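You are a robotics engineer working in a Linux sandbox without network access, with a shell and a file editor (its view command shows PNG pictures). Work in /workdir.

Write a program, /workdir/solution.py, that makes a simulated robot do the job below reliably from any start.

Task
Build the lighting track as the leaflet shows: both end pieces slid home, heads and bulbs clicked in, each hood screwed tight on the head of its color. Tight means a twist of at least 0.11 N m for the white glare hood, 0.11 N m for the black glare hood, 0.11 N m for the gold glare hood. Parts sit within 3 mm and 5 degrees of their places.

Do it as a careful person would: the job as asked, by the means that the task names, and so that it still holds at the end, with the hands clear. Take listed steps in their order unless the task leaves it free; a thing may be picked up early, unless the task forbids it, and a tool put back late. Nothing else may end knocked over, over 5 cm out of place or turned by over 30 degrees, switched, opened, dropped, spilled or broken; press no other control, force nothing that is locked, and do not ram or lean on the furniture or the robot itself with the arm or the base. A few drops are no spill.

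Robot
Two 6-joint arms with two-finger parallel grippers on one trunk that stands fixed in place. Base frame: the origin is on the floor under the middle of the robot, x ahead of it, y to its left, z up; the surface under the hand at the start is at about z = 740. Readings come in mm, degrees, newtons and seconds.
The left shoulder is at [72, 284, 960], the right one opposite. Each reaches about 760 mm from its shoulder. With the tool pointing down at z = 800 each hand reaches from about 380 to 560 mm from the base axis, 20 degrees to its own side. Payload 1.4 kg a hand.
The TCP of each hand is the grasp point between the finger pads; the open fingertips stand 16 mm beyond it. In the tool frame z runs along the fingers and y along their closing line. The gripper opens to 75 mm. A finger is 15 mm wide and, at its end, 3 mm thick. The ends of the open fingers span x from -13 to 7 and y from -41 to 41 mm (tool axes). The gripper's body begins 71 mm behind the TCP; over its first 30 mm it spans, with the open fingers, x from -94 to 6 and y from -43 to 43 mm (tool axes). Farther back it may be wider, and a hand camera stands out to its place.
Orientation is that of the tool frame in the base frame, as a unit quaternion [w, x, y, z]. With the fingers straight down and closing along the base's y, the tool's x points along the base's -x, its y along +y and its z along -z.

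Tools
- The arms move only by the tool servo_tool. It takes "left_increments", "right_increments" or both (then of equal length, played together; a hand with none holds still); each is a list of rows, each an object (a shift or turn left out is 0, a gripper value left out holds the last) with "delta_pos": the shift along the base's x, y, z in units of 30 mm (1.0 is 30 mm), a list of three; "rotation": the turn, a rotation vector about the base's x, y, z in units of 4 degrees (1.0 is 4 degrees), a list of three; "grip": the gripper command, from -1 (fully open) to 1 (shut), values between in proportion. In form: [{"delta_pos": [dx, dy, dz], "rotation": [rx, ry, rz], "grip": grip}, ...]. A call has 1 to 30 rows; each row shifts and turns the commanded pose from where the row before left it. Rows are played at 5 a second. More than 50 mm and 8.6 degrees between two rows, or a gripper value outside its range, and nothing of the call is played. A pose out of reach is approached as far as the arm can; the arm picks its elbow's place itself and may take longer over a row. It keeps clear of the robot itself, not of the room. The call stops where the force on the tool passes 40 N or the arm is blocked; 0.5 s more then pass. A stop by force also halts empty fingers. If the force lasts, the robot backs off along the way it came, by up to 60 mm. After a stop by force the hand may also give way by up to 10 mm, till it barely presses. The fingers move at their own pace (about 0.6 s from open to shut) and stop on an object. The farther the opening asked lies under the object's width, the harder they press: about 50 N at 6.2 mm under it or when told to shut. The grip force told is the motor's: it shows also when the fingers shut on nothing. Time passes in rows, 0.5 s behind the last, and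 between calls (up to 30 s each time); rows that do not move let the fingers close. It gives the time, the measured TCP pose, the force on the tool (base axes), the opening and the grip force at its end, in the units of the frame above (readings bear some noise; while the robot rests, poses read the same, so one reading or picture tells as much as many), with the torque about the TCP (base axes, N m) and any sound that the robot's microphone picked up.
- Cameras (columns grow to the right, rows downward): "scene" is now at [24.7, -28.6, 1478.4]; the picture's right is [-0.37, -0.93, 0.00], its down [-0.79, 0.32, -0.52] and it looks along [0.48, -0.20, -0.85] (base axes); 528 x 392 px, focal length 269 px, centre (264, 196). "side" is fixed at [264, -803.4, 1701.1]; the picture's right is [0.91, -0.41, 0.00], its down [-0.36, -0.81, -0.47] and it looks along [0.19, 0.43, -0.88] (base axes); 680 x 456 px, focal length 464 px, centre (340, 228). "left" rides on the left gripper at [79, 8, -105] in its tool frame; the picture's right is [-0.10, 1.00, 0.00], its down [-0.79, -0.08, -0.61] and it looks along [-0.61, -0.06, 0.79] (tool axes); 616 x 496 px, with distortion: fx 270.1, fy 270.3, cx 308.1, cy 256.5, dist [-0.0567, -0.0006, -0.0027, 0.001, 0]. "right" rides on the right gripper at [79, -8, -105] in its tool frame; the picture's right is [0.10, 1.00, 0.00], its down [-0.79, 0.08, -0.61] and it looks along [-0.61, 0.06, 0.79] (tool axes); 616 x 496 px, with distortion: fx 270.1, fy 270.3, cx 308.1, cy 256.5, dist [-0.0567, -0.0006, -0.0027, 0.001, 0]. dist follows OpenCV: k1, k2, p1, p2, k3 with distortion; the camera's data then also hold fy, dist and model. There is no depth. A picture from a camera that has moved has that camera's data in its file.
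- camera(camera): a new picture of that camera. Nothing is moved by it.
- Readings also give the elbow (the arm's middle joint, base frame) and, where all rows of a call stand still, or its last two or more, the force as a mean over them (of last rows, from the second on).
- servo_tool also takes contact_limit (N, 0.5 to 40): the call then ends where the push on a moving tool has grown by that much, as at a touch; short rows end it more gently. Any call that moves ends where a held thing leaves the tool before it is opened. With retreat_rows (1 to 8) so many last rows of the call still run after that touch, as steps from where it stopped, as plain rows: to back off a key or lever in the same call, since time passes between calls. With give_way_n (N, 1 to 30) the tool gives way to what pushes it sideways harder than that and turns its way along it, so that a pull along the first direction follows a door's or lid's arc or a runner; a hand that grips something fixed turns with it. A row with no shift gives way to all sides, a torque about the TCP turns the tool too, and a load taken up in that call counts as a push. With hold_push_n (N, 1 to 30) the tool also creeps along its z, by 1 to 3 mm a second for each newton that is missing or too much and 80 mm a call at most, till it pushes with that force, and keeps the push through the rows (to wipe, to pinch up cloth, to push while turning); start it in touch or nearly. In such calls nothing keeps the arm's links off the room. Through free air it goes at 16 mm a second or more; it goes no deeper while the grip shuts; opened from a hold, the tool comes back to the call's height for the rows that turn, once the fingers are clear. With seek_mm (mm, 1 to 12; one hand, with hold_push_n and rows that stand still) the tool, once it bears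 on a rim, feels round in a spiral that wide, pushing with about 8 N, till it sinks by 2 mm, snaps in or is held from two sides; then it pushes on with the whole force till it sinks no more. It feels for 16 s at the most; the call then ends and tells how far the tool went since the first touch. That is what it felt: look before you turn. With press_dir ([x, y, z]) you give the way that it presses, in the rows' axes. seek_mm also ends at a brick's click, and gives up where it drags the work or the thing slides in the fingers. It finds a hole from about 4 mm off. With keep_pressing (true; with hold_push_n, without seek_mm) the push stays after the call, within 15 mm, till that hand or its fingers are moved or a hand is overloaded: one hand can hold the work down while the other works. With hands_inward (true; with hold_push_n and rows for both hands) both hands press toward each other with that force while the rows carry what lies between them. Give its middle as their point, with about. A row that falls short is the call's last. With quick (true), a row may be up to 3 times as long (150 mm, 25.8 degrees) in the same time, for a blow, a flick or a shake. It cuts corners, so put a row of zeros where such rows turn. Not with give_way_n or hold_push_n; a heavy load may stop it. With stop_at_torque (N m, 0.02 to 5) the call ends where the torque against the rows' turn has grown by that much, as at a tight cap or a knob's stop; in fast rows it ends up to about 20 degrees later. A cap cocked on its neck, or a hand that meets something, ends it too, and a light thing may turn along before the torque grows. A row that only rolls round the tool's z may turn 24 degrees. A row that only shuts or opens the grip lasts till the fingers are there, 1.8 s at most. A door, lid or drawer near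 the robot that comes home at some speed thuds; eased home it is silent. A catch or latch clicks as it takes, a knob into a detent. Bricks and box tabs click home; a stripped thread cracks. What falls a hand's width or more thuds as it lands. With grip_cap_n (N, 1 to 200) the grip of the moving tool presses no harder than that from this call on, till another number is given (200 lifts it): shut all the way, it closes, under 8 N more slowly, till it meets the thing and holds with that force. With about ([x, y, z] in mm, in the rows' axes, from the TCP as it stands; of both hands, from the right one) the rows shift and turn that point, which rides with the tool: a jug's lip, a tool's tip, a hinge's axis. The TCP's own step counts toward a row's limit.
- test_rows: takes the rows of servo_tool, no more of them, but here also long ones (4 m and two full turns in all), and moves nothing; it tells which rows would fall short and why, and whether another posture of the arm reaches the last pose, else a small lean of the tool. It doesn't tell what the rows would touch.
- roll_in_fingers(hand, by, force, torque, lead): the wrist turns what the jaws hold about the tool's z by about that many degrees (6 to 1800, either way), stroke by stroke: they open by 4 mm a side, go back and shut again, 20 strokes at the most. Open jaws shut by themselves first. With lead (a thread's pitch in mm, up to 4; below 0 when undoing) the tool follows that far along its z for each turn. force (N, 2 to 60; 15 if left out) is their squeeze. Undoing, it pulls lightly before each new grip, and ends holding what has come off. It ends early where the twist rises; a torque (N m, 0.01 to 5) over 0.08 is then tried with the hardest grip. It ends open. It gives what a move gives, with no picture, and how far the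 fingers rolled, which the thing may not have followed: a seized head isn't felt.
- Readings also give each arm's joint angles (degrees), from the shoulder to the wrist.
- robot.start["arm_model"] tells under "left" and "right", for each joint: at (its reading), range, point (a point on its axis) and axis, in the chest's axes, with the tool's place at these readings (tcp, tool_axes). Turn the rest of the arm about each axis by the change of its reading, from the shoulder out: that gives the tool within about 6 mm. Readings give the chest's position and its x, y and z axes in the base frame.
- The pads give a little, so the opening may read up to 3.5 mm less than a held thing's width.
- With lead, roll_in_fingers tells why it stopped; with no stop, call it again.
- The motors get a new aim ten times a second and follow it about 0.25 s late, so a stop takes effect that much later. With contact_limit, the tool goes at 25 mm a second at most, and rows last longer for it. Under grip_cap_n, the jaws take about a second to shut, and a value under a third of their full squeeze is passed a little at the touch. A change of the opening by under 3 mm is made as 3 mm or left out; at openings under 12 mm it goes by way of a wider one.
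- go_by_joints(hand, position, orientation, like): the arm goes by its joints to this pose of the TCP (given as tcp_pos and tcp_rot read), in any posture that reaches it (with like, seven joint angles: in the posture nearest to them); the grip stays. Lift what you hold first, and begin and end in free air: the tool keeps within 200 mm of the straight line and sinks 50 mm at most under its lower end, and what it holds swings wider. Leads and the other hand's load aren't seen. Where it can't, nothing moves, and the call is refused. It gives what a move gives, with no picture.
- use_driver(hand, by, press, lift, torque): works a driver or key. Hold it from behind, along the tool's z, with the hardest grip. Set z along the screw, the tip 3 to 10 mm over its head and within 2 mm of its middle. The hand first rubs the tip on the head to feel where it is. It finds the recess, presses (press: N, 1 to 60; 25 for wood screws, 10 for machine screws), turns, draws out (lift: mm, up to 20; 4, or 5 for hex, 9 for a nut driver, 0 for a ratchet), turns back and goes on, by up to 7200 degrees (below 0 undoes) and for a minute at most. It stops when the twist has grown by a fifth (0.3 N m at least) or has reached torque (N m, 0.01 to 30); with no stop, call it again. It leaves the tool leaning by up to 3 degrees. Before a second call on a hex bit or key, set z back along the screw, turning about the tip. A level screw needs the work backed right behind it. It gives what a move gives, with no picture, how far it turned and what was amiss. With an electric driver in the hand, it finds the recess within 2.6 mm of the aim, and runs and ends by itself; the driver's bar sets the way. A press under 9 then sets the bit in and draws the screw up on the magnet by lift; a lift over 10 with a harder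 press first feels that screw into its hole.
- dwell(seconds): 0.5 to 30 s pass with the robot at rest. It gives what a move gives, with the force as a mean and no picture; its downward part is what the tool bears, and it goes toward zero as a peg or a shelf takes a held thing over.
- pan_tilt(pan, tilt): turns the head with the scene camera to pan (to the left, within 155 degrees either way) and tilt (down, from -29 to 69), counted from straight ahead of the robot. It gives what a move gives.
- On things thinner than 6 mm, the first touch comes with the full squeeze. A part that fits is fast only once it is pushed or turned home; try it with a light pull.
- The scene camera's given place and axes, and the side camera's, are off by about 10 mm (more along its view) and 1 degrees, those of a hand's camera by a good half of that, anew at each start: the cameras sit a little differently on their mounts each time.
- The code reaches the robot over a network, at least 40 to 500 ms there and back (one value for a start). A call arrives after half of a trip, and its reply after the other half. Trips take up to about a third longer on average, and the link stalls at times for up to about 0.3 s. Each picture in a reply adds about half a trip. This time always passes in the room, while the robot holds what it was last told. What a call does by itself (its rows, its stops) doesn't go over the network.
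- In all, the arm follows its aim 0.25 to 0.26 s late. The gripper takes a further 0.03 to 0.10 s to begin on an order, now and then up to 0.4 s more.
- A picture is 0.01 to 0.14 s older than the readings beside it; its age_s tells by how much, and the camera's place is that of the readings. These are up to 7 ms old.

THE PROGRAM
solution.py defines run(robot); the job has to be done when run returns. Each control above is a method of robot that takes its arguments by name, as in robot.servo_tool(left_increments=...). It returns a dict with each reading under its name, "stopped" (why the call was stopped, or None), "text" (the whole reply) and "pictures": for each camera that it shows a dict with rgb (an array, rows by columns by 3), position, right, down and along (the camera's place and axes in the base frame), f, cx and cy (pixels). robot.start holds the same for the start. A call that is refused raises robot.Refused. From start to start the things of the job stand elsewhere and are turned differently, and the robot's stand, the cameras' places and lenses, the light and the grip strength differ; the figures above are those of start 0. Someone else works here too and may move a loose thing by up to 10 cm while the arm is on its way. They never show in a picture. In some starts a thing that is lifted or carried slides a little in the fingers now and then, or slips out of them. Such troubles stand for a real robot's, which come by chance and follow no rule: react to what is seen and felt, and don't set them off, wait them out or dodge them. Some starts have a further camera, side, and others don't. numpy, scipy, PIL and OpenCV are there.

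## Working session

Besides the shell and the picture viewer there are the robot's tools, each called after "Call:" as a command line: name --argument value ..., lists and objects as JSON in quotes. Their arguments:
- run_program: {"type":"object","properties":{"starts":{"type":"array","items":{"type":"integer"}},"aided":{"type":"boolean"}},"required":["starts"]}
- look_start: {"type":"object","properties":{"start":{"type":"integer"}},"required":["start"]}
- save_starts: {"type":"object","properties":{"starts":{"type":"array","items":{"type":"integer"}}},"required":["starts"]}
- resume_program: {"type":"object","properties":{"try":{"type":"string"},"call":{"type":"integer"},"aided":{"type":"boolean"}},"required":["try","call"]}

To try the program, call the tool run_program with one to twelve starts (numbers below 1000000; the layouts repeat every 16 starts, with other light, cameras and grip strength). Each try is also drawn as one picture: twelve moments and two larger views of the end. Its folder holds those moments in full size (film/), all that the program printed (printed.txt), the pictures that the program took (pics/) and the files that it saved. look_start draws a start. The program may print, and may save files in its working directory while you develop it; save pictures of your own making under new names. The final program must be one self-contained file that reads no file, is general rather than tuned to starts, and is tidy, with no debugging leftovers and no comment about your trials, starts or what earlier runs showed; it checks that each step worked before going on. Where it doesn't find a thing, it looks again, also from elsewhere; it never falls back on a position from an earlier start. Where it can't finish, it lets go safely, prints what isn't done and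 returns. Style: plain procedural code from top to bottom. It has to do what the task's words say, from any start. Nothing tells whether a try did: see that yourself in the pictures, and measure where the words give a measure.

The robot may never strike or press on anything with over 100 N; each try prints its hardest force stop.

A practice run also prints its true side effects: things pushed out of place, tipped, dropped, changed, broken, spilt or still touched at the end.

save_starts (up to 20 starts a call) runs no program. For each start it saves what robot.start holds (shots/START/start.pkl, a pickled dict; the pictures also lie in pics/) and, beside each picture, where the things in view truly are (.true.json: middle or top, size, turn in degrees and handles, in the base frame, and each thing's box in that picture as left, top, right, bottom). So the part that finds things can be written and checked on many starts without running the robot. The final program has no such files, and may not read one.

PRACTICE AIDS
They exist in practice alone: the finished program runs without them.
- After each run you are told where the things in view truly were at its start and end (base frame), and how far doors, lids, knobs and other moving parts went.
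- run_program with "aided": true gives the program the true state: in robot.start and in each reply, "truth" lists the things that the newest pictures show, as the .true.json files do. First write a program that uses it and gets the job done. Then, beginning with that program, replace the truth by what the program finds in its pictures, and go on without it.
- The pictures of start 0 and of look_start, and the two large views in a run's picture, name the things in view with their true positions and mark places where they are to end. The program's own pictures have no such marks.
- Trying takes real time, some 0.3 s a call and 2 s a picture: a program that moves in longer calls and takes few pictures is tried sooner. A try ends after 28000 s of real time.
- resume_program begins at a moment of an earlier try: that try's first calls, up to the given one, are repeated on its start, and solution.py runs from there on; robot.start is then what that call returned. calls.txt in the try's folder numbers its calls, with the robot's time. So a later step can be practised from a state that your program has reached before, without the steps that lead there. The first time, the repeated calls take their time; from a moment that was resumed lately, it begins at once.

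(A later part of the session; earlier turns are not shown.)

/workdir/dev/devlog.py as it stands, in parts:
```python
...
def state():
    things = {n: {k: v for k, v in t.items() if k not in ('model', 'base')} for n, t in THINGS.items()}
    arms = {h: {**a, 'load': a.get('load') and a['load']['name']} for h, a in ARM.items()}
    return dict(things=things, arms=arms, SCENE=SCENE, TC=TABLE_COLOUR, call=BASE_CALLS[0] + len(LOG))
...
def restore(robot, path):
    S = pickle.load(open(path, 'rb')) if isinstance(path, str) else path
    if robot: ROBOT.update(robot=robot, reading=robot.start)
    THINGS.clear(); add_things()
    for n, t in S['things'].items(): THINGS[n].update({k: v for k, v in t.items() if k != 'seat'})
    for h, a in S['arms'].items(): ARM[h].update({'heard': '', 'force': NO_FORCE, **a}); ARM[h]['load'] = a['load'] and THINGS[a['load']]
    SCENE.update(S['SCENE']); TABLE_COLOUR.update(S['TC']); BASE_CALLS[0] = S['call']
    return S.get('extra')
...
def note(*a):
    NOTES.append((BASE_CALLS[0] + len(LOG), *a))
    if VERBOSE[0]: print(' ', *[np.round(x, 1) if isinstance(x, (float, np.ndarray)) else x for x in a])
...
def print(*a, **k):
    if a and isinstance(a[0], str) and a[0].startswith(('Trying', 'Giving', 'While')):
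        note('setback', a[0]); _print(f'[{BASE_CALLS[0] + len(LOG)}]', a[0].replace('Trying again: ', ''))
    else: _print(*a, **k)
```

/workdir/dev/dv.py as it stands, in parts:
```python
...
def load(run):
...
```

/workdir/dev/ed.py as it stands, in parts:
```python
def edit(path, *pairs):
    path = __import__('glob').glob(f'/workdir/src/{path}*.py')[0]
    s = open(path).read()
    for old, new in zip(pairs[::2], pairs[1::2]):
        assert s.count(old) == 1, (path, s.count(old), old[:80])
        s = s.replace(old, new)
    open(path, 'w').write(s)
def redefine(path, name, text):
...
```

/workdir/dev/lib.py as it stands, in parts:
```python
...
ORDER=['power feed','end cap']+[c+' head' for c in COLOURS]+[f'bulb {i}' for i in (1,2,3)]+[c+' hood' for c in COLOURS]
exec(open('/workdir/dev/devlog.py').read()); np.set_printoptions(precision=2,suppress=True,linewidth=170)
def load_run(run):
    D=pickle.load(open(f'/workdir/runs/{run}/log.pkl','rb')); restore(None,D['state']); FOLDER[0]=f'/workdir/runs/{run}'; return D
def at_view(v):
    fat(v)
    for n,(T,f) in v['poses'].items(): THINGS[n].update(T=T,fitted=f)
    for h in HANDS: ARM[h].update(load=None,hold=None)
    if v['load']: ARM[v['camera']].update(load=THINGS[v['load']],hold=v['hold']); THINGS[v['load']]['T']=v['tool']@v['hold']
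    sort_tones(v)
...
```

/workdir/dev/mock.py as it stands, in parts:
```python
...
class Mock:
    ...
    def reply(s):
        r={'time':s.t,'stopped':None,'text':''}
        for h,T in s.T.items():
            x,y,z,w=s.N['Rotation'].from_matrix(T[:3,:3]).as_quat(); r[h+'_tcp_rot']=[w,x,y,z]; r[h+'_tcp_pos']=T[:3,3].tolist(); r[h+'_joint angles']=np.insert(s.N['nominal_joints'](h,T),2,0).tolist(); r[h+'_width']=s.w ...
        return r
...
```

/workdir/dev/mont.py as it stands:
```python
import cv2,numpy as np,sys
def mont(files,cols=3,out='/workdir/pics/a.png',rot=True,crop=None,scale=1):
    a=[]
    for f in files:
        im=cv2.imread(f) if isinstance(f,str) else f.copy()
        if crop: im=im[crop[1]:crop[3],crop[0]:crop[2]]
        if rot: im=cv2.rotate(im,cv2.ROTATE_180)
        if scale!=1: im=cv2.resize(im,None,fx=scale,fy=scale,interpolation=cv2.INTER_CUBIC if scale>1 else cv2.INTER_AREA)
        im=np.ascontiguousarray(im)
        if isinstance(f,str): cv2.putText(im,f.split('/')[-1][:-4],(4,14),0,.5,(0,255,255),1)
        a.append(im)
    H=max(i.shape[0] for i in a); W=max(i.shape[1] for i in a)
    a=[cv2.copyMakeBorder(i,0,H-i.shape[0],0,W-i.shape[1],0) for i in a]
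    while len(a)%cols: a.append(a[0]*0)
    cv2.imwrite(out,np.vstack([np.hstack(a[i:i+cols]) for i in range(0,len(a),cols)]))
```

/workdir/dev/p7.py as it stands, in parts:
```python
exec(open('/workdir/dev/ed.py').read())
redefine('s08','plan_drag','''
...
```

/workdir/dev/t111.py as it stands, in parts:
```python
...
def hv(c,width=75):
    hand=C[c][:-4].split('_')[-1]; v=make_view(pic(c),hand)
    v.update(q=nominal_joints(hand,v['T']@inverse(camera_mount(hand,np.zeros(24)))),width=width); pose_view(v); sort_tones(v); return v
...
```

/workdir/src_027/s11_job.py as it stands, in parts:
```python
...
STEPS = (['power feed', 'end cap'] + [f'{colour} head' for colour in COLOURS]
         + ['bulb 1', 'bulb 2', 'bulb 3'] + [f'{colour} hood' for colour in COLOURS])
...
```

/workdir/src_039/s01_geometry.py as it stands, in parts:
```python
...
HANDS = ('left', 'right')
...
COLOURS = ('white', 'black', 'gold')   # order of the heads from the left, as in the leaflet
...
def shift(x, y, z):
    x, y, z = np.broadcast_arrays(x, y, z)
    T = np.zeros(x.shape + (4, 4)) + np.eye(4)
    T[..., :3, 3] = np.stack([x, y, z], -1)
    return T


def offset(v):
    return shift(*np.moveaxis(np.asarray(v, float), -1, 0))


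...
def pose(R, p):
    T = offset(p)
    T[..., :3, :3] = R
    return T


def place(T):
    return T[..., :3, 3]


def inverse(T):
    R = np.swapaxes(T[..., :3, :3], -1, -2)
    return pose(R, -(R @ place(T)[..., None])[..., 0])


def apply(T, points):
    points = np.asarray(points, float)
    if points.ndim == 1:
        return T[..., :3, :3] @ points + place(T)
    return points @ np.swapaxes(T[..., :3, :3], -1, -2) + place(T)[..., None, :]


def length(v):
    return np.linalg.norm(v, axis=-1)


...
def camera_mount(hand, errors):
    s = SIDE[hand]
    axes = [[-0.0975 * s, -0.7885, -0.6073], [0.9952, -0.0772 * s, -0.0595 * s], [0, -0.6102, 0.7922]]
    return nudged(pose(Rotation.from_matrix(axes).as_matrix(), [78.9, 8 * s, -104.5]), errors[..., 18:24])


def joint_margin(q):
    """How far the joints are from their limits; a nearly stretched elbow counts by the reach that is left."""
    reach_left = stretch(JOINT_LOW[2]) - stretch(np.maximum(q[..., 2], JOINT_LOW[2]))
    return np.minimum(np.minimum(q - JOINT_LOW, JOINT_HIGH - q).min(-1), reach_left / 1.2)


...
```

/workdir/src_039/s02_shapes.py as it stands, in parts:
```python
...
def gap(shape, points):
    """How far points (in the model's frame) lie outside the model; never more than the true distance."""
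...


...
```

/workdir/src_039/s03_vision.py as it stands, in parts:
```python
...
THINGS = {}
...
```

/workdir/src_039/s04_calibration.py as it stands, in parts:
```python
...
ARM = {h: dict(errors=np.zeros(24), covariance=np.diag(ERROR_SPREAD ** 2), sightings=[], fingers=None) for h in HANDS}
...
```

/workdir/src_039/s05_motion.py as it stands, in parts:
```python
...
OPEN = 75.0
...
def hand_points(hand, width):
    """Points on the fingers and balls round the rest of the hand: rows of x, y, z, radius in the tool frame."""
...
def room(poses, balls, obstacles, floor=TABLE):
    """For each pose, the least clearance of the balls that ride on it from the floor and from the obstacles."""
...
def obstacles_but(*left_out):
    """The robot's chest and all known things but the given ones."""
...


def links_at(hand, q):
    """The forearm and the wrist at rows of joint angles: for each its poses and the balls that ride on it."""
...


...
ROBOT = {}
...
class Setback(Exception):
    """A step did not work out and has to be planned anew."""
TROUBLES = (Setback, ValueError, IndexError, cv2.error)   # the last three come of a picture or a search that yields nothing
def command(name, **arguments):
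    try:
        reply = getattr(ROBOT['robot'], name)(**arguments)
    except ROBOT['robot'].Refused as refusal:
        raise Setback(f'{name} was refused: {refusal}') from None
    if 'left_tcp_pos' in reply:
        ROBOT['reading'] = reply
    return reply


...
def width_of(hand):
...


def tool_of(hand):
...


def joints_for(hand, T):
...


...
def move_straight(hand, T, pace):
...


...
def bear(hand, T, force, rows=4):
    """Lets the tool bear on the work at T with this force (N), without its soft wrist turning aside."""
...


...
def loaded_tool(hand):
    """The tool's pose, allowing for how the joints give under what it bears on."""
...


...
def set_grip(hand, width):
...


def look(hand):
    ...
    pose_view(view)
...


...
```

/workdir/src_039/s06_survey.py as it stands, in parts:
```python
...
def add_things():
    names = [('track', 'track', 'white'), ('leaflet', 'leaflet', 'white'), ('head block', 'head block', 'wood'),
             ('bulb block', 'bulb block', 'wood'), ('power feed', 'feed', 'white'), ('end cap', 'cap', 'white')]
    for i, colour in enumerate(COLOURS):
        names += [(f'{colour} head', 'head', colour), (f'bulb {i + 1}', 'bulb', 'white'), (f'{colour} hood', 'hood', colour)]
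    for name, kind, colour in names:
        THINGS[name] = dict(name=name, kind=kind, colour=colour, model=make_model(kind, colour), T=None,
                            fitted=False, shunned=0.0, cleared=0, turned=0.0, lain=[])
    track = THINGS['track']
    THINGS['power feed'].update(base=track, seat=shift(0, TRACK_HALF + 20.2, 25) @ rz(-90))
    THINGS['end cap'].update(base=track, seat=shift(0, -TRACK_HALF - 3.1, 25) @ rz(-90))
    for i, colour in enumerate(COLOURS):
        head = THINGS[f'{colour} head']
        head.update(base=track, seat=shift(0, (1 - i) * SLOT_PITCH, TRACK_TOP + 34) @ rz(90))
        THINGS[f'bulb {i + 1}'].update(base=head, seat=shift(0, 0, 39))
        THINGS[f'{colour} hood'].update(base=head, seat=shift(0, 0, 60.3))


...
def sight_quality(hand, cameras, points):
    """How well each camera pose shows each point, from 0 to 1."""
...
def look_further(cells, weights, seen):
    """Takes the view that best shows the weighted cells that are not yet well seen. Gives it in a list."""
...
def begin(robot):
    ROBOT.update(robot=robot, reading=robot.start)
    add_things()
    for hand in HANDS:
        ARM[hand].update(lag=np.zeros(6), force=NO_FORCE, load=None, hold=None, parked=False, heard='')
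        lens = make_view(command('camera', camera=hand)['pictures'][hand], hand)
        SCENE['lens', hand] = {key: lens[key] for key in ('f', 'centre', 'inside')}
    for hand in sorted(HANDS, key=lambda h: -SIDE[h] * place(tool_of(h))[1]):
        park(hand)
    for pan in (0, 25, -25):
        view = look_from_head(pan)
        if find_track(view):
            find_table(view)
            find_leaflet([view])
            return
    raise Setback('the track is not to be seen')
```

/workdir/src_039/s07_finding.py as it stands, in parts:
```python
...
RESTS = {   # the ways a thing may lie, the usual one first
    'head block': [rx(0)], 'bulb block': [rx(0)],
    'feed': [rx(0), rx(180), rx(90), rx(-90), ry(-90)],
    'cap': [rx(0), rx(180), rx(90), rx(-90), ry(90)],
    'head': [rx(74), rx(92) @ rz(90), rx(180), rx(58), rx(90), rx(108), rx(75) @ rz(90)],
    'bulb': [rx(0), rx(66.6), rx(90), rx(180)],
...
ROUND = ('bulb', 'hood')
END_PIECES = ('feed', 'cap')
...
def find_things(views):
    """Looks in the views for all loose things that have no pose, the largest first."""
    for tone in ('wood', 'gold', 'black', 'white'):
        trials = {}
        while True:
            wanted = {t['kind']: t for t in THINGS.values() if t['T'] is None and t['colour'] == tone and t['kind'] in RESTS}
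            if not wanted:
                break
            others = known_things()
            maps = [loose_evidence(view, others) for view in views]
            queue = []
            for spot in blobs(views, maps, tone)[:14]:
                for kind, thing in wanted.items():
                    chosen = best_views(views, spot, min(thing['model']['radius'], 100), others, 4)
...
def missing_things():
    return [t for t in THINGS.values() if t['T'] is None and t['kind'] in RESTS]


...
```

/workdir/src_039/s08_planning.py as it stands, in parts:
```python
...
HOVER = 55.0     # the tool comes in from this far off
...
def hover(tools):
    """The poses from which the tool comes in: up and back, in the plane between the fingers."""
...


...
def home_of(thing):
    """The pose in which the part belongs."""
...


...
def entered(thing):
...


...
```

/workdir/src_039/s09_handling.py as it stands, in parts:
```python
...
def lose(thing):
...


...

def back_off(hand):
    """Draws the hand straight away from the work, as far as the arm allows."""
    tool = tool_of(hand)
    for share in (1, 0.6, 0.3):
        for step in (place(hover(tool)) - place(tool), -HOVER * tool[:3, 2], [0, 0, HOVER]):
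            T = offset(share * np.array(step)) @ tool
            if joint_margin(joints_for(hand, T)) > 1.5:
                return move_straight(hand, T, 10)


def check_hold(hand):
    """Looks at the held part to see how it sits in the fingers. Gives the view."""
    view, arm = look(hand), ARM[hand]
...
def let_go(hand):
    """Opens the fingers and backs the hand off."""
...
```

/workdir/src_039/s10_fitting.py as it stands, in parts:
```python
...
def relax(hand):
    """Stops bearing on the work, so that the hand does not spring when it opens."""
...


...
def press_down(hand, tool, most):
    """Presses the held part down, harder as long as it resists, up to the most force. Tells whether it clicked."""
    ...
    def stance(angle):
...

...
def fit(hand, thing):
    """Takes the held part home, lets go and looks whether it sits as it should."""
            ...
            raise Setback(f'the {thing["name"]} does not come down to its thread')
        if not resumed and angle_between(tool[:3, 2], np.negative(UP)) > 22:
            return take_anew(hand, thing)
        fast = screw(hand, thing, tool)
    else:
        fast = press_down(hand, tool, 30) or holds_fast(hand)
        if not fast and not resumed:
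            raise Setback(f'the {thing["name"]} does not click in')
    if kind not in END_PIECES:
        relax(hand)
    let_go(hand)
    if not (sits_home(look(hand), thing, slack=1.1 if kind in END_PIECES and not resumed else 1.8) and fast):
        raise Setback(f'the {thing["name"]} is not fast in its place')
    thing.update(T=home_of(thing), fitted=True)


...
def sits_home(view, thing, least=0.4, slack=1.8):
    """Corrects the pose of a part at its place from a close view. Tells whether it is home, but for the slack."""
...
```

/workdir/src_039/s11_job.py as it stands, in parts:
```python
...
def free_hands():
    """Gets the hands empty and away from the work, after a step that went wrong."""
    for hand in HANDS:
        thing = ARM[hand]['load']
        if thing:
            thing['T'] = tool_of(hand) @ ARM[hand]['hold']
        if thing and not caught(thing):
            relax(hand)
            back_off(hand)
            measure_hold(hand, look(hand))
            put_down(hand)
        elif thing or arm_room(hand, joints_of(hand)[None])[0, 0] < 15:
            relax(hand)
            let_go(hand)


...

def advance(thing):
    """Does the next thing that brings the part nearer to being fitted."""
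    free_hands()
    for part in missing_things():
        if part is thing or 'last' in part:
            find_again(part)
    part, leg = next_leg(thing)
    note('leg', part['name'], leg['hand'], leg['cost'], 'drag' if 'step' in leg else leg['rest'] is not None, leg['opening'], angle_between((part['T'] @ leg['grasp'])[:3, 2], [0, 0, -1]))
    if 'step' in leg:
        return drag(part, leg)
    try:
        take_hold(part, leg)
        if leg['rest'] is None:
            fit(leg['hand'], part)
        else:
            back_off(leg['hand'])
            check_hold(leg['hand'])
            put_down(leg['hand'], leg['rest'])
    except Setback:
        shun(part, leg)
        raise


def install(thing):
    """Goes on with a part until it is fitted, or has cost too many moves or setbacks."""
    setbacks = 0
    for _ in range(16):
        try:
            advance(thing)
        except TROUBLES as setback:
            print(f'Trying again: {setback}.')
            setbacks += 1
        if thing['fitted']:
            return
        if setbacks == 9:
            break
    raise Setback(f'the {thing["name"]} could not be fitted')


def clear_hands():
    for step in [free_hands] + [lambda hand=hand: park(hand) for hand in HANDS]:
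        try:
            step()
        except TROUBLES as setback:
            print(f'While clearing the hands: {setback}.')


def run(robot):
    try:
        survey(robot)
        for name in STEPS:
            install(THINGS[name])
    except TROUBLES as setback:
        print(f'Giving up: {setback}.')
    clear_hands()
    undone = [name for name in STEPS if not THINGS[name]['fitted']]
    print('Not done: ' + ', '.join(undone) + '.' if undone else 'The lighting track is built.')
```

```bash
cd /workdir; export OMP_NUM_THREADS=1; cat > dev/t113.py <<'E'
import pickle,glob,collections,numpy as np
cnt=collections.Counter(); sb=collections.Counter(); many=[]
for f in sorted(glob.glob('/workdir/runs/02[789]_start*/log.pkl')+glob.glob('/workdir/runs/03[234]_start*/log.pkl')):
    D=pickle.load(open(f,'rb')); run=f.split('/')[-2]
    for i,(nm,arg,rep) in enumerate(D['log']):
        h=rep.get('heard')
        if h:
            cnt[str(h)]+=1
            if 'pop' in str(h):
                before=[n for n in D['notes'] if n[0]<=i+1]; leg=[n for n in before if n[1]=='leg'][-1]
                print(run,i+1,nm,h,leg[2],'| last note',before[-1][:2],[k for k in list(arg.values())[0][0]] if nm=='servo_tool' else '')
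    if run>='032':
        per=collections.Counter()
        for n in D['notes']:
            if n[1]=='leg': name=n[2]
            if n[1]=='setback' and ('bulb' in n[2] or 'hood' in n[2]) and any(k in n[2] for k in ('click','go in','come down','not fast','between the')): per[name]+=1
        if per: many.append((run,dict(per)))
print(cnt); print(many)
E
python dev/t113.py; grep -n "def known_things" -A4 src/*.py; grep -n "^STEPS\|^UP\|^DOWN" src/*.py; grep -n "heard" src/*.py
```

```text
027_start1 514 servo_tool pop white hood | last note (513, 'twist') ['delta_pos', 'rotation']
027_start3 334 servo_tool pop bulb 2 | last note (333, 'press') ['delta_pos', 'rotation']
028_start16 631 servo_tool pop black hood | last note (628, 'inspect') ['delta_pos', 'rotation']
033_start71 473 servo_tool pop bulb 3 | last note (472, 'press') ['delta_pos', 'rotation']
Counter({'snap': 379, 'pop': 4, 'thud': 2})
[('032_start48', {'gold hood': 2}), ('032_start55', {'black hood': 3}), ('033_start61', {'bulb 2': 1}), ('033_start65', {'bulb 2': 1}), ('033_start71', {'white hood': 1, 'black hood': 15}), ('034_start75', {'black hood': 1})]
src/s03_vision.py:12:def known_things(*left_out):
src/s03_vision.py-13-    return [t for t in THINGS.values() if t['T'] is not None and not any(t is o for o in left_out)]
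src/s03_vision.py-14-
src/s03_vision.py-15-
src/s03_vision.py-16-def project(view, points):
src/s01_geometry.py:18:STEPS = (['power feed', 'end cap'] + [f'{colour} head' for colour in COLOURS]
src/s01_geometry.py:118:DOWN = ry(180)   # fingers straight down, closing along y
src/s01_geometry.py:125:UPPER_ARM, FOREARM, CRANK = 264.0, np.hypot(245, 60), np.degrees(np.arctan2(60, 245))
src/s02_shapes.py:8:UP = (0, 0, 1.0)
src/s05_motion.py:158:        arm['heard'] += str(reply.get('heard') or '')
src/s06_survey.py:165:        ARM[hand].update(lag=np.zeros(6), force=NO_FORCE, load=None, hold=None, parked=False, heard='')
src/s10_fitting.py:78:    while force <= most and 'snap' not in ARM[hand]['heard']:
src/s10_fitting.py:81:        note('press', force, miss, ARM[hand]['heard'])
src/s10_fitting.py:86:    return 'snap' in ARM[hand]['heard']
src/s10_fitting.py:130:        if angle <= low or 'pop' in arm['heard']:
src/s10_fitting.py:132:            if 'pop' in arm['heard']:   # the head has come loose
src/s10_fitting.py:133:                arm['heard'] = ''
src/s10_fitting.py:167:    ARM[hand]['heard'] = ''
```

```bash
cd /workdir; export OMP_NUM_THREADS=1; cat > dev/t114.py <<'E'
import pickle,numpy as np
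np.set_printoptions(precision=1,suppress=True,linewidth=190)
for run,a,b,col in (('027_start3',326,342,'black'),('033_start71',466,480,'gold')):
    D=pickle.load(open(f'/workdir/runs/{run}/log.pkl','rb')); print(run)
    for i,(nm,arg,rep) in enumerate(D['log'],1):
        tr=rep.get('truth') or []
        he=next((t for t in tr if t['name']==col+' track head'),None)
        bu=he and next((t for t in tr if t['name']=='spot bulb' and np.hypot(*(np.array(t['centre'][:2])-he['centre'][:2]))<12),None)
        if a<=i<=b or i>b and rep.get('heard'):
            print(' ',i,nm,rep.get('heard'),he and (he['centre'],he['tilt']),bu and (bu['centre'],bu['tilt']),[n[1:4] for n in D['notes'] if n[0]==i][:2])
print([l for l in D['log'][472][2]['text'].split('\n') if 'pop' in l])
E
python dev/t114.py | cut -c1-230
```

```text
027_start3
  326 servo_tool None ([410.0, 70.0, 806.0], 1) ([412.0, 72.0, 858.0], 0) []
  327 servo_tool None ([410.0, 70.0, 806.0], 1) ([409.0, 69.0, 849.0], 1) [('tap', array([-2.1,  0.2,  5.4]))]
  328 servo_tool None ([411.0, 70.0, 806.0], 0) ([411.0, 70.0, 845.0], 0) [('press', 3, array([ 0.1,  1.2,  1.7, -0.1,  0.1, -0.1]))]
  329 servo_tool None ([411.0, 70.0, 806.0], 0) ([411.0, 70.0, 845.0], 0) [('press', 3, array([ 0.6,  1.1,  1.4,  0.1, -0.1, -0.1]))]
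  330 servo_tool None ([411.0, 70.0, 806.0], 0) ([411.0, 70.0, 845.0], 0) [('press', 6, array([ 1.1,  1.2,  1.2,  0.3, -0.1, -0.1]))]
  331 servo_tool None ([411.0, 70.0, 805.0], 0) ([411.0, 70.0, 845.0], 0) [('press', 9, array([ 0.8,  1.5,  1.5,  0.4, -0.2,  0. ]))]
  332 servo_tool None ([411.0, 70.0, 805.0], 0) ([411.0, 70.0, 845.0], 0) [('press', 12, array([-0.2,  0.8,  1. ,  0.3, -0.1,  0.1]))]
  333 servo_tool snap ([411.0, 70.0, 805.0], 0) ([411.0, 70.0, 844.0], 0) [('press', 15, array([-1.4, -0.2, -0.9, -0. , -0.1,  0.1]))]
  334 servo_tool pop ([411.0, 70.0, 806.0], 0) ([411.0, 70.0, 846.0], 0) []
  335 servo_tool None ([411.0, 70.0, 806.0], 0) ([411.0, 70.0, 845.0], 0) []
  336 servo_tool None ([411.0, 70.0, 806.0], 0) ([411.0, 70.0, 845.0], 0) []
  337 camera None ([411.0, 70.0, 806.0], 0) ([411.0, 70.0, 845.0], 0) [('seat', np.float64(0.8529725637495148), np.float64(161.0)), ('ck', 'bulb2_done', 651.0)]
  338 servo_tool None ([411.0, 70.0, 806.0], 0) ([411.0, 70.0, 845.0], 0) []
  339 servo_tool None ([411.0, 70.0, 806.0], 0) ([411.0, 70.0, 845.0], 0) []
  340 camera None ([411.0, 70.0, 806.0], 0) ([411.0, 70.0, 845.0], 0) []
  341 servo_tool None ([411.0, 70.0, 806.0], 0) ([411.0, 70.0, 845.0], 0) []
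  342 camera None ([411.0, 70.0, 806.0], 0) ([411.0, 70.0, 845.0], 0) []
  381 servo_tool snap ([411.0, 70.0, 806.0], 0) ([411.0, 70.0, 845.0], 0) [('press', 15, array([ 0.5,  1.8, -0.2,  0.6,  0.1,  0.2]))]
033_start71
  466 servo_tool None ([461.0, 110.0, 806.0], 1) ([458.0, 107.0, 852.0], 1) [('tap', array([-1.5, -1.8,  6.5]))]
  467 servo_tool None ([461.0, 110.0, 806.0], 1) ([459.0, 109.0, 847.0], 1) [('press', 3, array([-0.4, -0.1,  1.9, -0. ,  0.2,  0.1]))]
  468 servo_tool None ([460.0, 110.0, 806.0], 1) ([460.0, 110.0, 845.0], 1) [('press', 3, array([ 0.2,  0.9, -0.2,  0.3, -0. ,  0.1]))]
  469 servo_tool None ([460.0, 110.0, 806.0], 1) ([460.0, 110.0, 845.0], 1) [('press', 3, array([-0. ,  0.6, -0.5,  0.3, -0.1,  0.1]))]
  470 servo_tool None ([460.0, 110.0, 806.0], 1) ([460.0, 110.0, 845.0], 1) [('press', 6, array([ 0.8,  1.4,  0. ,  0.4, -0. ,  0.2]))]
  471 servo_tool None ([461.0, 110.0, 806.0], 1) ([460.0, 110.0, 845.0], 1) [('press', 9, array([ 0.3,  1.1, -0.6,  0.4, -0.1,  0.1]))]
  472 servo_tool snap ([461.0, 110.0, 806.0], 0) ([460.0, 110.0, 844.0], 1) [('press', 12, array([ 1. ,  1.5, -0.8,  0.2,  0. , -0.1]))]
  473 servo_tool pop ([461.0, 110.0, 805.0], 0) ([461.0, 110.0, 845.0], 1) []
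  474 servo_tool None ([461.0, 110.0, 805.0], 0) ([461.0, 110.0, 845.0], 0) []
  475 servo_tool None ([461.0, 110.0, 805.0], 0) ([461.0, 110.0, 845.0], 0) []
  476 camera None ([461.0, 110.0, 805.0], 0) ([461.0, 110.0, 845.0], 0) [('seat', np.float64(0.9013535038024892), np.float64(161.0)), ('ck', 'bulb3_done', 914.0)]
  477 servo_tool None ([461.0, 110.0, 805.0], 0) ([461.0, 110.0, 845.0], 0) []
  478 servo_tool None ([461.0, 110.0, 805.0], 0) ([461.0, 110.0, 845.0], 0) []
  479 servo_tool None ([461.0, 110.0, 805.0], 0) ([461.0, 110.0, 845.0], 0) []
  480 servo_tool None ([461.0, 110.0, 805.0], 0) ([461.0, 110.0, 845.0], 0) []
['heard: pop']
```

```bash
cd /workdir; export OMP_NUM_THREADS=1; cat > dev/t115.py <<'E'
exec(open('/workdir/dev/lib.py').read())
rows=[]
def P(rep,h):
    w,x,y,z=rep[h+'_tcp_rot']; return pose(Rotation.from_quat([x,y,z,w]).as_matrix(),rep[h+'_tcp_pos'])
for f in sorted(glob.glob('/workdir/runs/03[34]_start*/log.pkl')):
    D=pickle.load(open(f,'rb')); L=D['log']; prev=None
    S=[(i,a,r) for i,(n,a,r) in enumerate(L) if n=='servo_tool']
    insp={n[0] for n in D['notes'] if n[1]=='inspect'}
    for (i0,a0,r0),(i1,a1,r1),(i2,a2,r2) in zip(S,S[1:],S[2:]):
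        k=list(a1)[0]; h=k.split('_')[0]
        if i1+2 in insp and i2==i1+2 and i2+2 in insp and k in a2 and len(a1[k])>8 and not r1['stopped']:
            cmd=lambda a:sum(np.array(x.get('delta_pos',[0,0,0]))*30 for x in a[k])
            e1=place(P(r1,h))-place(P(r0,h))-cmd(a1); e2=place(P(r2,h))-place(P(r1,h))-cmd(a2)
            rows.append((f.split('/')[-2],i1+1,len(a1[k]),e1,e2,r1[h+'_contact_force'],np.delete(r1[h+'_joint angles'],2)))
E1=np.array([r[3] for r in rows]); E2=np.array([r[4] for r in rows]); print(len(rows))
print('travel',np.percentile(length(E1),[50,90,99,100]),'next',np.percentile(length(E2),[50,90,99,100]))
print('z travel',np.percentile(E1[:,2],[1,10,50,90,99,100]),'z next',np.percentile(E2[:,2],[0,1,10,50,90,99]))
for j in np.argsort(E2[:,2])[:10]: print(*rows[j])
E
python dev/t115.py
```

```text
335
travel [3.63 5.62 7.3  8.95] next [2.52 4.57 6.28 8.26]
z travel [-1.95 -0.5   1.66  4.45  6.56  7.5 ] z next [-4.85 -3.44 -0.97  0.81  3.03  5.08]
034_start72 280 30 [ 0.89 -0.96  5.34] [-3.98 -0.47 -4.85] [-2.8, 1.2, 0.6] [ 21.1  62.6  43.5  80.4  94.9 -28.4]
033_start66 587 18 [-1.37  2.39  2.27] [-1.2  -2.17 -4.61] [-4.4, 0.5, 1.0] [-16.4  58.   50.1  71.6 100.4 102.9]
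034_start79 195 19 [-3.55  1.49  3.49] [ 0.59 -0.97 -3.84] [-8.1, -5.6, 0.7] [-34.1  63.   41.9  67.5  82.1 -99. ]
033_start72 407 11 [-4.55  2.35  7.34] [ 1.14  1.19 -3.5 ] [0.0, 0.9, 2.4] [ 34.1  32.4  95.8  20.1 110.   30.6]
034_start78 230 23 [0.4  2.5  5.03] [-1.51 -2.03 -3.34] [-8.7, -1.2, -0.1] [ -7.7  59.4  54.   60.6 108.6 -97.3]
033_start62 322 28 [0.56 3.48 6.42] [-1.28 -3.16 -2.89] [-1.0, -0.2, 2.0] [ 38.3   8.  125.6  44.7  88.6 -81.7]
033_start68 560 26 [-1.8   0.37  2.52] [-0.35 -2.27 -2.82] [3.3, -1.4, 2.0] [42.8 46.2 45.7 74.4 91.  16.8]
033_start64 98 30 [-0.43  0.18  6.18] [-0.1  -1.62 -2.57] [-2.4, 1.4, 2.9] [-27.7  62.5  54.7  22.7 111.5  19.5]
034_start72 45 17 [ 4.55 -1.8  -0.84] [-2.19  1.19 -2.49] [0.0, 0.5, 0.4] [ 1.6 57.3 50.5 58.8 91.7  1.6]
033_start64 483 18 [-0.32  2.3   6.12] [ 0.36 -0.04 -2.47] [0.4, 0.1, 2.3] [-42.2  36.8  85.5  58.3  89.5 -44.8]
```

```bash
cd /workdir; export OMP_NUM_THREADS=1; cat > dev/x1.py <<'E'
exec(open('/workdir/dev/ed.py').read())
edit('s05', """    if 'left_tcp_pos' in reply:
        ROBOT['reading'] = reply
""", """    if 'left_tcp_pos' in reply:
        ROBOT['reading'] = reply
    ROBOT['heard'] += str(reply.get('heard') or '')
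""", """        arm['heard'] += str(reply.get('heard') or '')
""", "")
edit('s06', "ROBOT.update(robot=robot, reading=robot.start)", "ROBOT.update(robot=robot, reading=robot.start, heard='')",
     ", parked=False, heard='')", ", parked=False)",
     "fitted=False, shunned=0.0, cleared=0, turned=0.0, lain=[])", "fitted=False, shunned=0.0, cleared=0, moves=0, setbacks=0, turned=0.0, lain=[])")
edit('s07', "if t['T'] is None and t['colour'] == tone and t['kind'] in RESTS}", "if t['colour'] == tone}",
     "wanted = {t['kind']: t for t in THINGS.values() ", "wanted = {t['kind']: t for t in missing_things() ",
     "if t['T'] is None and t['kind'] in RESTS]", "if t['T'] is None and t['kind'] in RESTS and not t['fitted']]")
redefine('s09', 'back_off', '''def back_off(hand):
    """Draws the hand straight away from the work, by the way that the arm and the things around it allow."""
    tool = tool_of(hand)
    steps = np.multiply.outer((1, 0.6, 0.3), [place(hover(tool)) - place(tool), -HOVER * tool[:3, 2], [0, 0, HOVER]]).reshape(-1, 3)
    steps = steps[joint_margin(joints_for(hand, offset(steps) @ tool)) > 1.5]
    if len(steps):
        tools = (offset(np.multiply.outer(np.linspace(0.2, 1, 6), steps)) @ tool).reshape(-1, 4, 4)
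        bodies = [(tools, hand_points(hand, width_of(hand)))] + links_at(hand, joints_for(hand, tools))
        spare = np.min([room(*body, obstacles_but(ARM[hand]['load'])).reshape(6, -1) for body in bodies], (0, 1))
        note('back', spare)
        move_straight(hand, offset(steps[np.argmax(np.minimum(spare, 3) - np.arange(len(steps)))]) @ tool, 10)
''')
redefine('s10', 'relax', '''def relax(hand, force=0):
    """Stops bearing on the work, but for the force, so that the hand does not spring when it opens."""
    bear(hand, shift(0, 0, -0.5) @ loaded_tool(hand), [0, 0, -force])
''')
edit('s10', "while force <= most and 'snap' not in ARM[hand]['heard']:", "while force <= most and 'snap' not in ROBOT['heard']:",
     "note('press', force, miss, ARM[hand]['heard'])", "note('press', force, miss, ROBOT['heard'])",
     """    return 'snap' in ARM[hand]['heard']
""", """    return 'snap' in ROBOT['heard']


def ease_off(hand, tool):
    \"\"\"Relaxes over a part that is home. If it or the head under it has popped out, presses it in anew and relaxes less.\"\"\"
    relax(hand)
    for force in (2.5, 5):
        if 'pop' in ROBOT['heard']:
            ROBOT['heard'] = ''
            if not press_down(hand, tool, 30):
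                ROBOT['heard'] = 'pop'
            relax(hand, force)
""", """        if angle <= low or 'pop' in arm['heard']:
            relax(hand)
            if 'pop' in arm['heard']:   # the head has come loose
                arm['heard'] = ''
                press_down(hand, shift(0, 0, -2.5) @ stance(angle), 30)
                relax(hand)
            set_grip(hand, OPEN)
""", """        if angle <= low or 'pop' in ROBOT['heard']:
            ease_off(hand, shift(0, 0, -2.5) @ stance(angle))
            if 'pop' in ROBOT['heard']:
                return False
            set_grip(hand, OPEN)
""", """    ARM[hand]['heard'] = ''
    if not resumed:
""", """    if 'pop' in ROBOT['heard']:
        raise Setback('something has come loose')
    ROBOT['heard'] = ''
    if not resumed:
""", """    if kind not in END_PIECES:
        relax(hand)
    let_go(hand)
    if not (sits_home(look(hand), thing, slack=1.1 if kind in END_PIECES and not resumed else 1.8) and fast):
""", """    if kind not in END_PIECES:
        ease_off(hand, loaded_tool(hand))
    let_go(hand)
    fast = fast and 'pop' not in ROBOT['heard']
    if not (sits_home(look(hand), thing, slack=1.1 if kind in END_PIECES and not resumed else 1.8) and fast):
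""")
s=open('/workdir/src/s11_job.py').read()
a=s.index('def install('); b=s.index('def clear_hands(')
s=s[:a]+'''def undone():
    return [THINGS[name] for name in STEPS if not THINGS[name]['fitted']]


def build():
    """Goes on with the first part that is not fitted, until none is left or one has cost too many moves or setbacks."""
    while undone():
        thing = undone()[0]
        if thing['moves'] == 20 or thing['setbacks'] == 9:
            raise Setback(f'the {thing["name"]} could not be fitted')
        thing['moves'] += 1
        try:
            advance(thing)
        except TROUBLES as setback:
            print(f'Trying again: {setback}.')
            thing['setbacks'] += 1
            if thing['kind'] in ROUND and thing['setbacks'] % 3 == 0:
                thing['base']['doubted'] = True


'''+s[b:]
s=s.replace('''        for name in STEPS:
            install(THINGS[name])
''','''        build()
''').replace('''    undone = [name for name in STEPS if not THINGS[name]['fitted']]
    print('Not done: ' + ', '.join(undone) + '.' if undone else 'The lighting track is built.')''',
'''    print('Not done: ' + ', '.join(t['name'] for t in undone()) + '.' if undone() else 'The lighting track is built.')''')
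s=s.replace('''def advance(thing):
    """Does the next thing that brings the part nearer to being fitted."""
    free_hands()
''','''def riders(head):
    """The bulb and the hood, as far as they are fitted to a head."""
    return [t for t in THINGS.values() if t.get('base') is head and t['fitted']]


def check_heads():
    """Looks at the fitted heads that are in doubt, after a pop at all of them. Tells whether one has to be fitted anew."""
    heads = [t for t in THINGS.values() if t['kind'] == 'head' and t['fitted'] and (t['doubted'] or 'pop' in ROBOT['heard'])]
    for head in heads:
        views = (view for _ in range(2) for view in look_further(place(home_of(head))[None], np.ones(1), 0))
        for view in views:
            head.update(T=home_of(head), doubted=False)
            head['fitted'] = sits_home(view, head, slack=2.5)
            if head['fitted']:
                head['T'] = home_of(head)
                break
        for rider in [] if head['fitted'] else riders(head):
            rider['T'] = None
    ROBOT['heard'] = ''
    return not all(head['fitted'] for head in heads)


def recall_riders(head):
    """Counts on what a head carried before it was fitted anew; the topmost of that is to be tried once more."""
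    for rider in riders(head):
        rider['T'] = home_of(rider)
    for rider in riders(head)[-1:]:
        lose(rider)


def advance(thing):
    """Does the next thing that brings the part nearer to being fitted."""
    free_hands()
    if check_heads():
        raise Setback('a head has come out of the track')
''').replace('''            fit(leg['hand'], part)
''','''            fit(leg['hand'], part)
            recall_riders(part)
''')
open('/workdir/src/s11_job.py','w').write(s)
edit('s06',"fitted=False, shunned=0.0, cleared=0, moves=0","fitted=False, doubted=False, shunned=0.0, cleared=0, moves=0")
E
cat dev/ed.py; python dev/x1.py; diff -r src_039 src | grep -c '^[<>]'; grep -n "heard" src/*.py; sed -n 1,200p src/s11_job.py | sed -n 36,140p
```

```text
def edit(path, *pairs):
    path = __import__('glob').glob(f'/workdir/src/{path}*.py')[0]
    s = open(path).read()
    for old, new in zip(pairs[::2], pairs[1::2]):
        assert s.count(old) == 1, (path, s.count(old), old[:80])
        s = s.replace(old, new)
    open(path, 'w').write(s)
def redefine(path, name, text):
    import re
    path = __import__('glob').glob(f'/workdir/src/{path}*.py')[0]
    s = open(path).read()
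    m = re.search(r'^def ' + name + r'\(.*?(?=\n\n\n|\n*\Z)', s, re.S | re.M)
    assert m, name
    new = text.strip('\n')
    s = s[:m.start()] + new + s[m.end():] if new else s[:m.start()].rstrip('\n') + s[m.end():]
    open(path, 'w').write(s)
130
src/s05_motion.py:113:    ROBOT['heard'] += str(reply.get('heard') or '')
src/s06_survey.py:162:    ROBOT.update(robot=robot, reading=robot.start, heard='')
src/s10_fitting.py:78:    while force <= most and 'snap' not in ROBOT['heard']:
src/s10_fitting.py:81:        note('press', force, miss, ROBOT['heard'])
src/s10_fitting.py:86:    return 'snap' in ROBOT['heard']
src/s10_fitting.py:93:        if 'pop' in ROBOT['heard']:
src/s10_fitting.py:94:            ROBOT['heard'] = ''
src/s10_fitting.py:96:                ROBOT['heard'] = 'pop'
src/s10_fitting.py:141:        if angle <= low or 'pop' in ROBOT['heard']:
src/s10_fitting.py:143:            if 'pop' in ROBOT['heard']:
src/s10_fitting.py:176:    if 'pop' in ROBOT['heard']:
src/s10_fitting.py:178:    ROBOT['heard'] = ''
src/s10_fitting.py:200:    fast = fast and 'pop' not in ROBOT['heard']
src/s11_job.py:58:    heads = [t for t in THINGS.values() if t['kind'] == 'head' and t['fitted'] and (t['doubted'] or 'pop' in ROBOT['heard'])]
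src/s11_job.py:69:    ROBOT['heard'] = ''
            let_go(hand)


def find_again(thing):
    """Looks for a part that has got lost: first at its place, if it was near that, and then all over the table."""
    if 'last' in thing and length((thing['last'] - place(home_of(thing)))[:2]) < 40:
        for view in look_further(place(home_of(thing))[None], np.ones(1), 0):
            thing['T'] = home_of(thing)
            sits_home(view, thing, 0.6)
    if thing['T'] is None:
        search([])
    if thing['T'] is None:
        raise Setback(f'the {thing["name"]} is not to be seen')


def riders(head):
    """The bulb and the hood, as far as they are fitted to a head."""
    return [t for t in THINGS.values() if t.get('base') is head and t['fitted']]


def check_heads():
    """Looks at the fitted heads that are in doubt, after a pop at all of them. Tells whether one has to be fitted anew."""
    heads = [t for t in THINGS.values() if t['kind'] == 'head' and t['fitted'] and (t['doubted'] or 'pop' in ROBOT['heard'])]
    for head in heads:
        views = (view for _ in range(2) for view in look_further(place(home_of(head))[None], np.ones(1), 0))
        for view in views:
            head.update(T=home_of(head), doubted=False)
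            head['fitted'] = sits_home(view, head, slack=2.5)
            if head['fitted']:
                head['T'] = home_of(head)
                break
        for rider in [] if head['fitted'] else riders(head):
            rider['T'] = None
    ROBOT['heard'] = ''
    return not all(head['fitted'] for head in heads)


def recall_riders(head):
    """Counts on what a head carried before it was fitted anew; the topmost of that is to be tried once more."""
    for rider in riders(head):
        rider['T'] = home_of(rider)
    for rider in riders(head)[-1:]:
        lose(rider)


def advance(thing):
    """Does the next thing that brings the part nearer to being fitted."""
    free_hands()
    if check_heads():
        raise Setback('a head has come out of the track')
    for part in missing_things():
        if part is thing or 'last' in part:
            find_again(part)
    part, leg = next_leg(thing)
    note('leg', part['name'], leg['hand'], leg['cost'], 'drag' if 'step' in leg else leg['rest'] is not None, leg['opening'], angle_between((part['T'] @ leg['grasp'])[:3, 2], [0, 0, -1]))
    if 'step' in leg:
        return drag(part, leg)
    try:
        take_hold(part, leg)
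        if leg['rest'] is None:
            fit(leg['hand'], part)
            recall_riders(part)
        else:
            back_off(leg['hand'])
            check_hold(leg['hand'])
            put_down(leg['hand'], leg['rest'])
    except Setback:
        shun(part, leg)
        raise


def undone():
    return [THINGS[name] for name in STEPS if not THINGS[name]['fitted']]


def build():
    """Goes on with the first part that is not fitted, until none is left or one has cost too many moves or setbacks."""
    while undone():
        thing = undone()[0]
        if thing['moves'] == 20 or thing['setbacks'] == 9:
            raise Setback(f'the {thing["name"]} could not be fitted')
        thing['moves'] += 1
        try:
            advance(thing)
        except TROUBLES as setback:
            print(f'Trying again: {setback}.')
            thing['setbacks'] += 1
            if thing['kind'] in ROUND and thing['setbacks'] % 3 == 0:
                thing['base']['doubted'] = True


def clear_hands():
    for step in [free_hands] + [lambda hand=hand: park(hand) for hand in HANDS]:
        try:
            step()
        except TROUBLES as setback:
            print(f'While clearing the hands: {setback}.')


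def run(robot):
    try:
        survey(robot)
        build()
    except TROUBLES as setback:
        print(f'Giving up: {setback}.')
```

```bash
cd /workdir; export OMP_NUM_THREADS=1; cat > dev/x2.py <<'E'
exec(open('/workdir/dev/ed.py').read())
edit('s06',"fitted=False, doubted=False, shunned=0.0","fitted=False, shunned=0.0")
edit('s09',"[place(hover(tool)) - place(tool), -HOVER * tool[:3, 2], [0, 0, HOVER]]","[place(hover(tool)) - place(tool), [0, 0, HOVER], -HOVER * tool[:3, 2]]")
redefine('s11','check_heads','''def still_home(head):
    """Whether a fitted head is seen in the track, at the first look or the second."""
    for _ in range(2):
        head['T'] = home_of(head)
        views = look_further(place(head['T'])[None], np.ones(1), 0)
        if all(sits_home(view, head) or head['T'] is not None and entered(head) for view in views):
            head.update(T=home_of(head), fitted=True)
            return True
    return False


def check_heads(thing):
    """Looks at all fitted heads after a pop, and at the one under a part that keeps failing."""
    doubted = THINGS.values() if 'pop' in ROBOT['heard'] else [thing['base']] * (thing['setbacks'] in (3, 6))
    ROBOT['heard'] = ''
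    loose = [t for t in doubted if t['kind'] == 'head' and t['fitted'] and not still_home(t)]
    for head in loose:
        head['fitted'] = False
        for rider in riders(head):
            rider['T'] = None
    if loose:
        raise Setback(f'the {loose[0]["name"]} has come out of the track')
''')
edit('s11',"""    if check_heads():
        raise Setback('a head has come out of the track')
""","""    check_heads(thing)
""","""            if thing['kind'] in ROUND and thing['setbacks'] % 3 == 0:
                thing['base']['doubted'] = True
""","")
E
python dev/x2.py
python - <<'E'
s=open('/workdir/dev/devlog.py').read()
s=s.replace("ROBOT.update(robot=robot, reading=robot.start)","ROBOT.update(robot=robot, reading=robot.start, heard='')")
open('/workdir/dev/devlog.py','w').write(s)
E
cat > dev/t116.py <<'E'
__name__='x'; exec(open('/workdir/dev/t111.py').read())
restore(None,'/workdir/dev/s129.pkl')
for n in STEPS[:5]: THINGS[n].update(T=home_of(THINGS[n]),fitted=True)
THINGS['bulb 3']['T'],THINGS['bulb 2']['T']=THINGS['bulb 2']['T'],THINGS['bulb 1']['T']; THINGS['bulb 1'].update(T=home_of(THINGS['bulb 1']),fitted=True)
pickle.dump(state(),open('/workdir/dev/s129b.pkl','wb'))
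for c in (354,356,410):
    v=hv(c)
    for col in COLOURS:
        h=THINGS[col+' head']; NOTES.clear(); ok=sits_home(v,h); print(c,col,ok,h['T'] is not None and entered(h),NOTES[-1][2:]); h.update(T=home_of(h),fitted=True)
v=hv(347,67); B=hand_points('right',67); X=apply(inverse(THINGS['black head']['T'])@v['tool'],B[:,:3]); g=gap(THINGS['black head']['model'],X)-B[:,3]
for i in np.argsort(g)[:5]: print(g[i].round(1),B[i],apply(v['tool'],B[i,:3]))
for l in links_at('right',v['q'][None]): print([(n,room(*l,[t]).round()) for n,t in THINGS.items() if room(*l,[t])<40])
print('camera',place(v['T']),place(camera_mount('right',ARM['right']['errors'])))
# far views of fitted heads in logged runs
out=[]
for f in sorted(glob.glob('/workdir/runs/034_start*/log.pkl')):
    D=load_run(f.split('/')[-2])
    for v in D['views']:
        if v['load']: continue
        for col in COLOURS:
            T,fit_=v['poses'][col+' head']
            if fit_ and place(v['T'])[2]>950 and 0.45<sight_quality(v['camera'],v['T'][None],place(T)[None])[0,0] and len(out)<70:
                at_view(v); h=THINGS[col+' head']; NOTES.clear(); ok=sits_home(v,h); out.append((NOTES[-1][2],col,bool(ok),bool(h['T'] is not None and entered(h)),len(riders(h))))
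print(len(out),sum(o[3] or o[2] for o in out)); print([(round(float(o[0]),2),*o[1:]) for o in sorted(out)[:10]])
E
time python dev/t116.py
cat > dev/t117.py <<'E'
exec(open('/workdir/dev/lib.py').read())
import collections
cnt=collections.Counter(); moved=[]
move_straight=lambda hand,T,pace: moved.append(T)
for f in sorted(glob.glob('/workdir/runs/034_start*/log.pkl')):
    D=load_run(f.split('/')[-2]); L=D['log']
    for v in D['views']:
        c=v['call']; hand=v['camera']
        if c>4 and L[c-2][0]=='servo_tool' and L[c-3][0]=='servo_tool' and len(list(L[c-3][1].values())[0])==1 and 'grip' in list(L[c-3][1].values())[0][0]:
            for n,(T,f_) in v['poses'].items(): THINGS[n].update(T=T,fitted=f_)
            for h in HANDS: ARM[h].update(load=None,hold=None)
            if v['load']: ARM[hand].update(load=THINGS[v['load']],hold=v['hold'])
            ROBOT['reading']=L[c-3][2]; NOTES.clear(); moved.clear()
            if abs(length(place(tool_of(hand))-place(v['tool']))-55)>9: continue
            back_off(hand); sp=NOTES[-1][2]; k=int(np.argmax(np.minimum(sp,3)-np.arange(len(sp)))); cnt[k,bool(v['load'])]+=1
            if k: print(f.split('/')[-2],c,v['load'],sp[:5])
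print(cnt)
E
time python dev/t117.py
```

```text
354 white False False (np.float64(0.0), np.float64(0.0), array([0., 0., 0., 0., 0., 0.]))
354 black False False (np.float64(0.09413251099009844), np.float64(225.0), array([-0.02,  0.2 ,  0.66, -0.45, -0.01, -0.25]))
354 gold True True (np.float64(0.7838231404582477), np.float64(262.0), array([-0.79, -0.12,  0.11, -0.21, -0.37, -0.23]))
356 white True True (np.float64(0.7021266985552849), np.float64(209.0), array([-0.83,  0.44,  1.59,  0.38,  0.44, -0.25]))
356 black False False (np.float64(0.18938075172222504), np.float64(284.0), array([-0.29, -0.21,  4.75, -1.6 ,  0.04, -0.12]))
356 gold True True (np.float64(0.6983483815178474), np.float64(122.0), array([-0.03,  0.  , -0.34, -0.06, -0.49,  0.1 ]))
410 white False True (np.float64(0.7466436628259421), np.float64(209.0), array([-0.92, -1.06,  1.91, -0.45,  0.57,  0.12]))
410 black False False (np.float64(0.11668344886333457), np.float64(258.0), array([ 0.41,  0.65,  1.85,  0.6 ,  0.01, -0.44]))
410 gold True True (np.float64(0.7017193984465582), np.float64(271.0), array([-0.61,  0.13,  0.05,  0.14, -0.12, -0.1 ]))
10.0 [  83.81    4.39 -116.12    5.  ] [535.49 -81.54 853.71]
10.6 [  90.88    3.68 -110.61    5.  ] [536.1  -82.32 844.76]
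11.2 [  97.96    2.96 -105.1     5.  ] [536.71 -83.1  835.81]
11.7 [  82.32  -10.53 -116.15    5.  ] [536.27 -96.46 855.06]
12.5 [  89.4   -11.25 -110.64    5.  ] [536.88 -97.24 846.11]
[]
[]
camera [555.81 -96.14 847.31] [ 77.81 -10.12 -95.62]
70 70
[(0.51, 'white', True, True, 2), (0.53, 'white', False, True, 2), (0.53, 'white', True, True, 2), (0.53, 'white', True, True, 2), (0.55, 'white', False, True, 1), (0.56, 'black', True, True, 0), (0.58, 'gold', True, True, 0), (0.58, 'black', True, True, 1), (0.59, 'black', True, True, 1), (0.59, 'black', True, True, 0)]
034_start75 574 black hood [ 0.93  5.73 -5.31 -1.31  5.73]
Counter({(0, True): 165, (0, False): 165, (1, True): 1})
real	0m16.292s
user	0m15.805s
sys	0m0.223s

real	0m7.001s
user	0m6.439s
sys	0m0.120s
```

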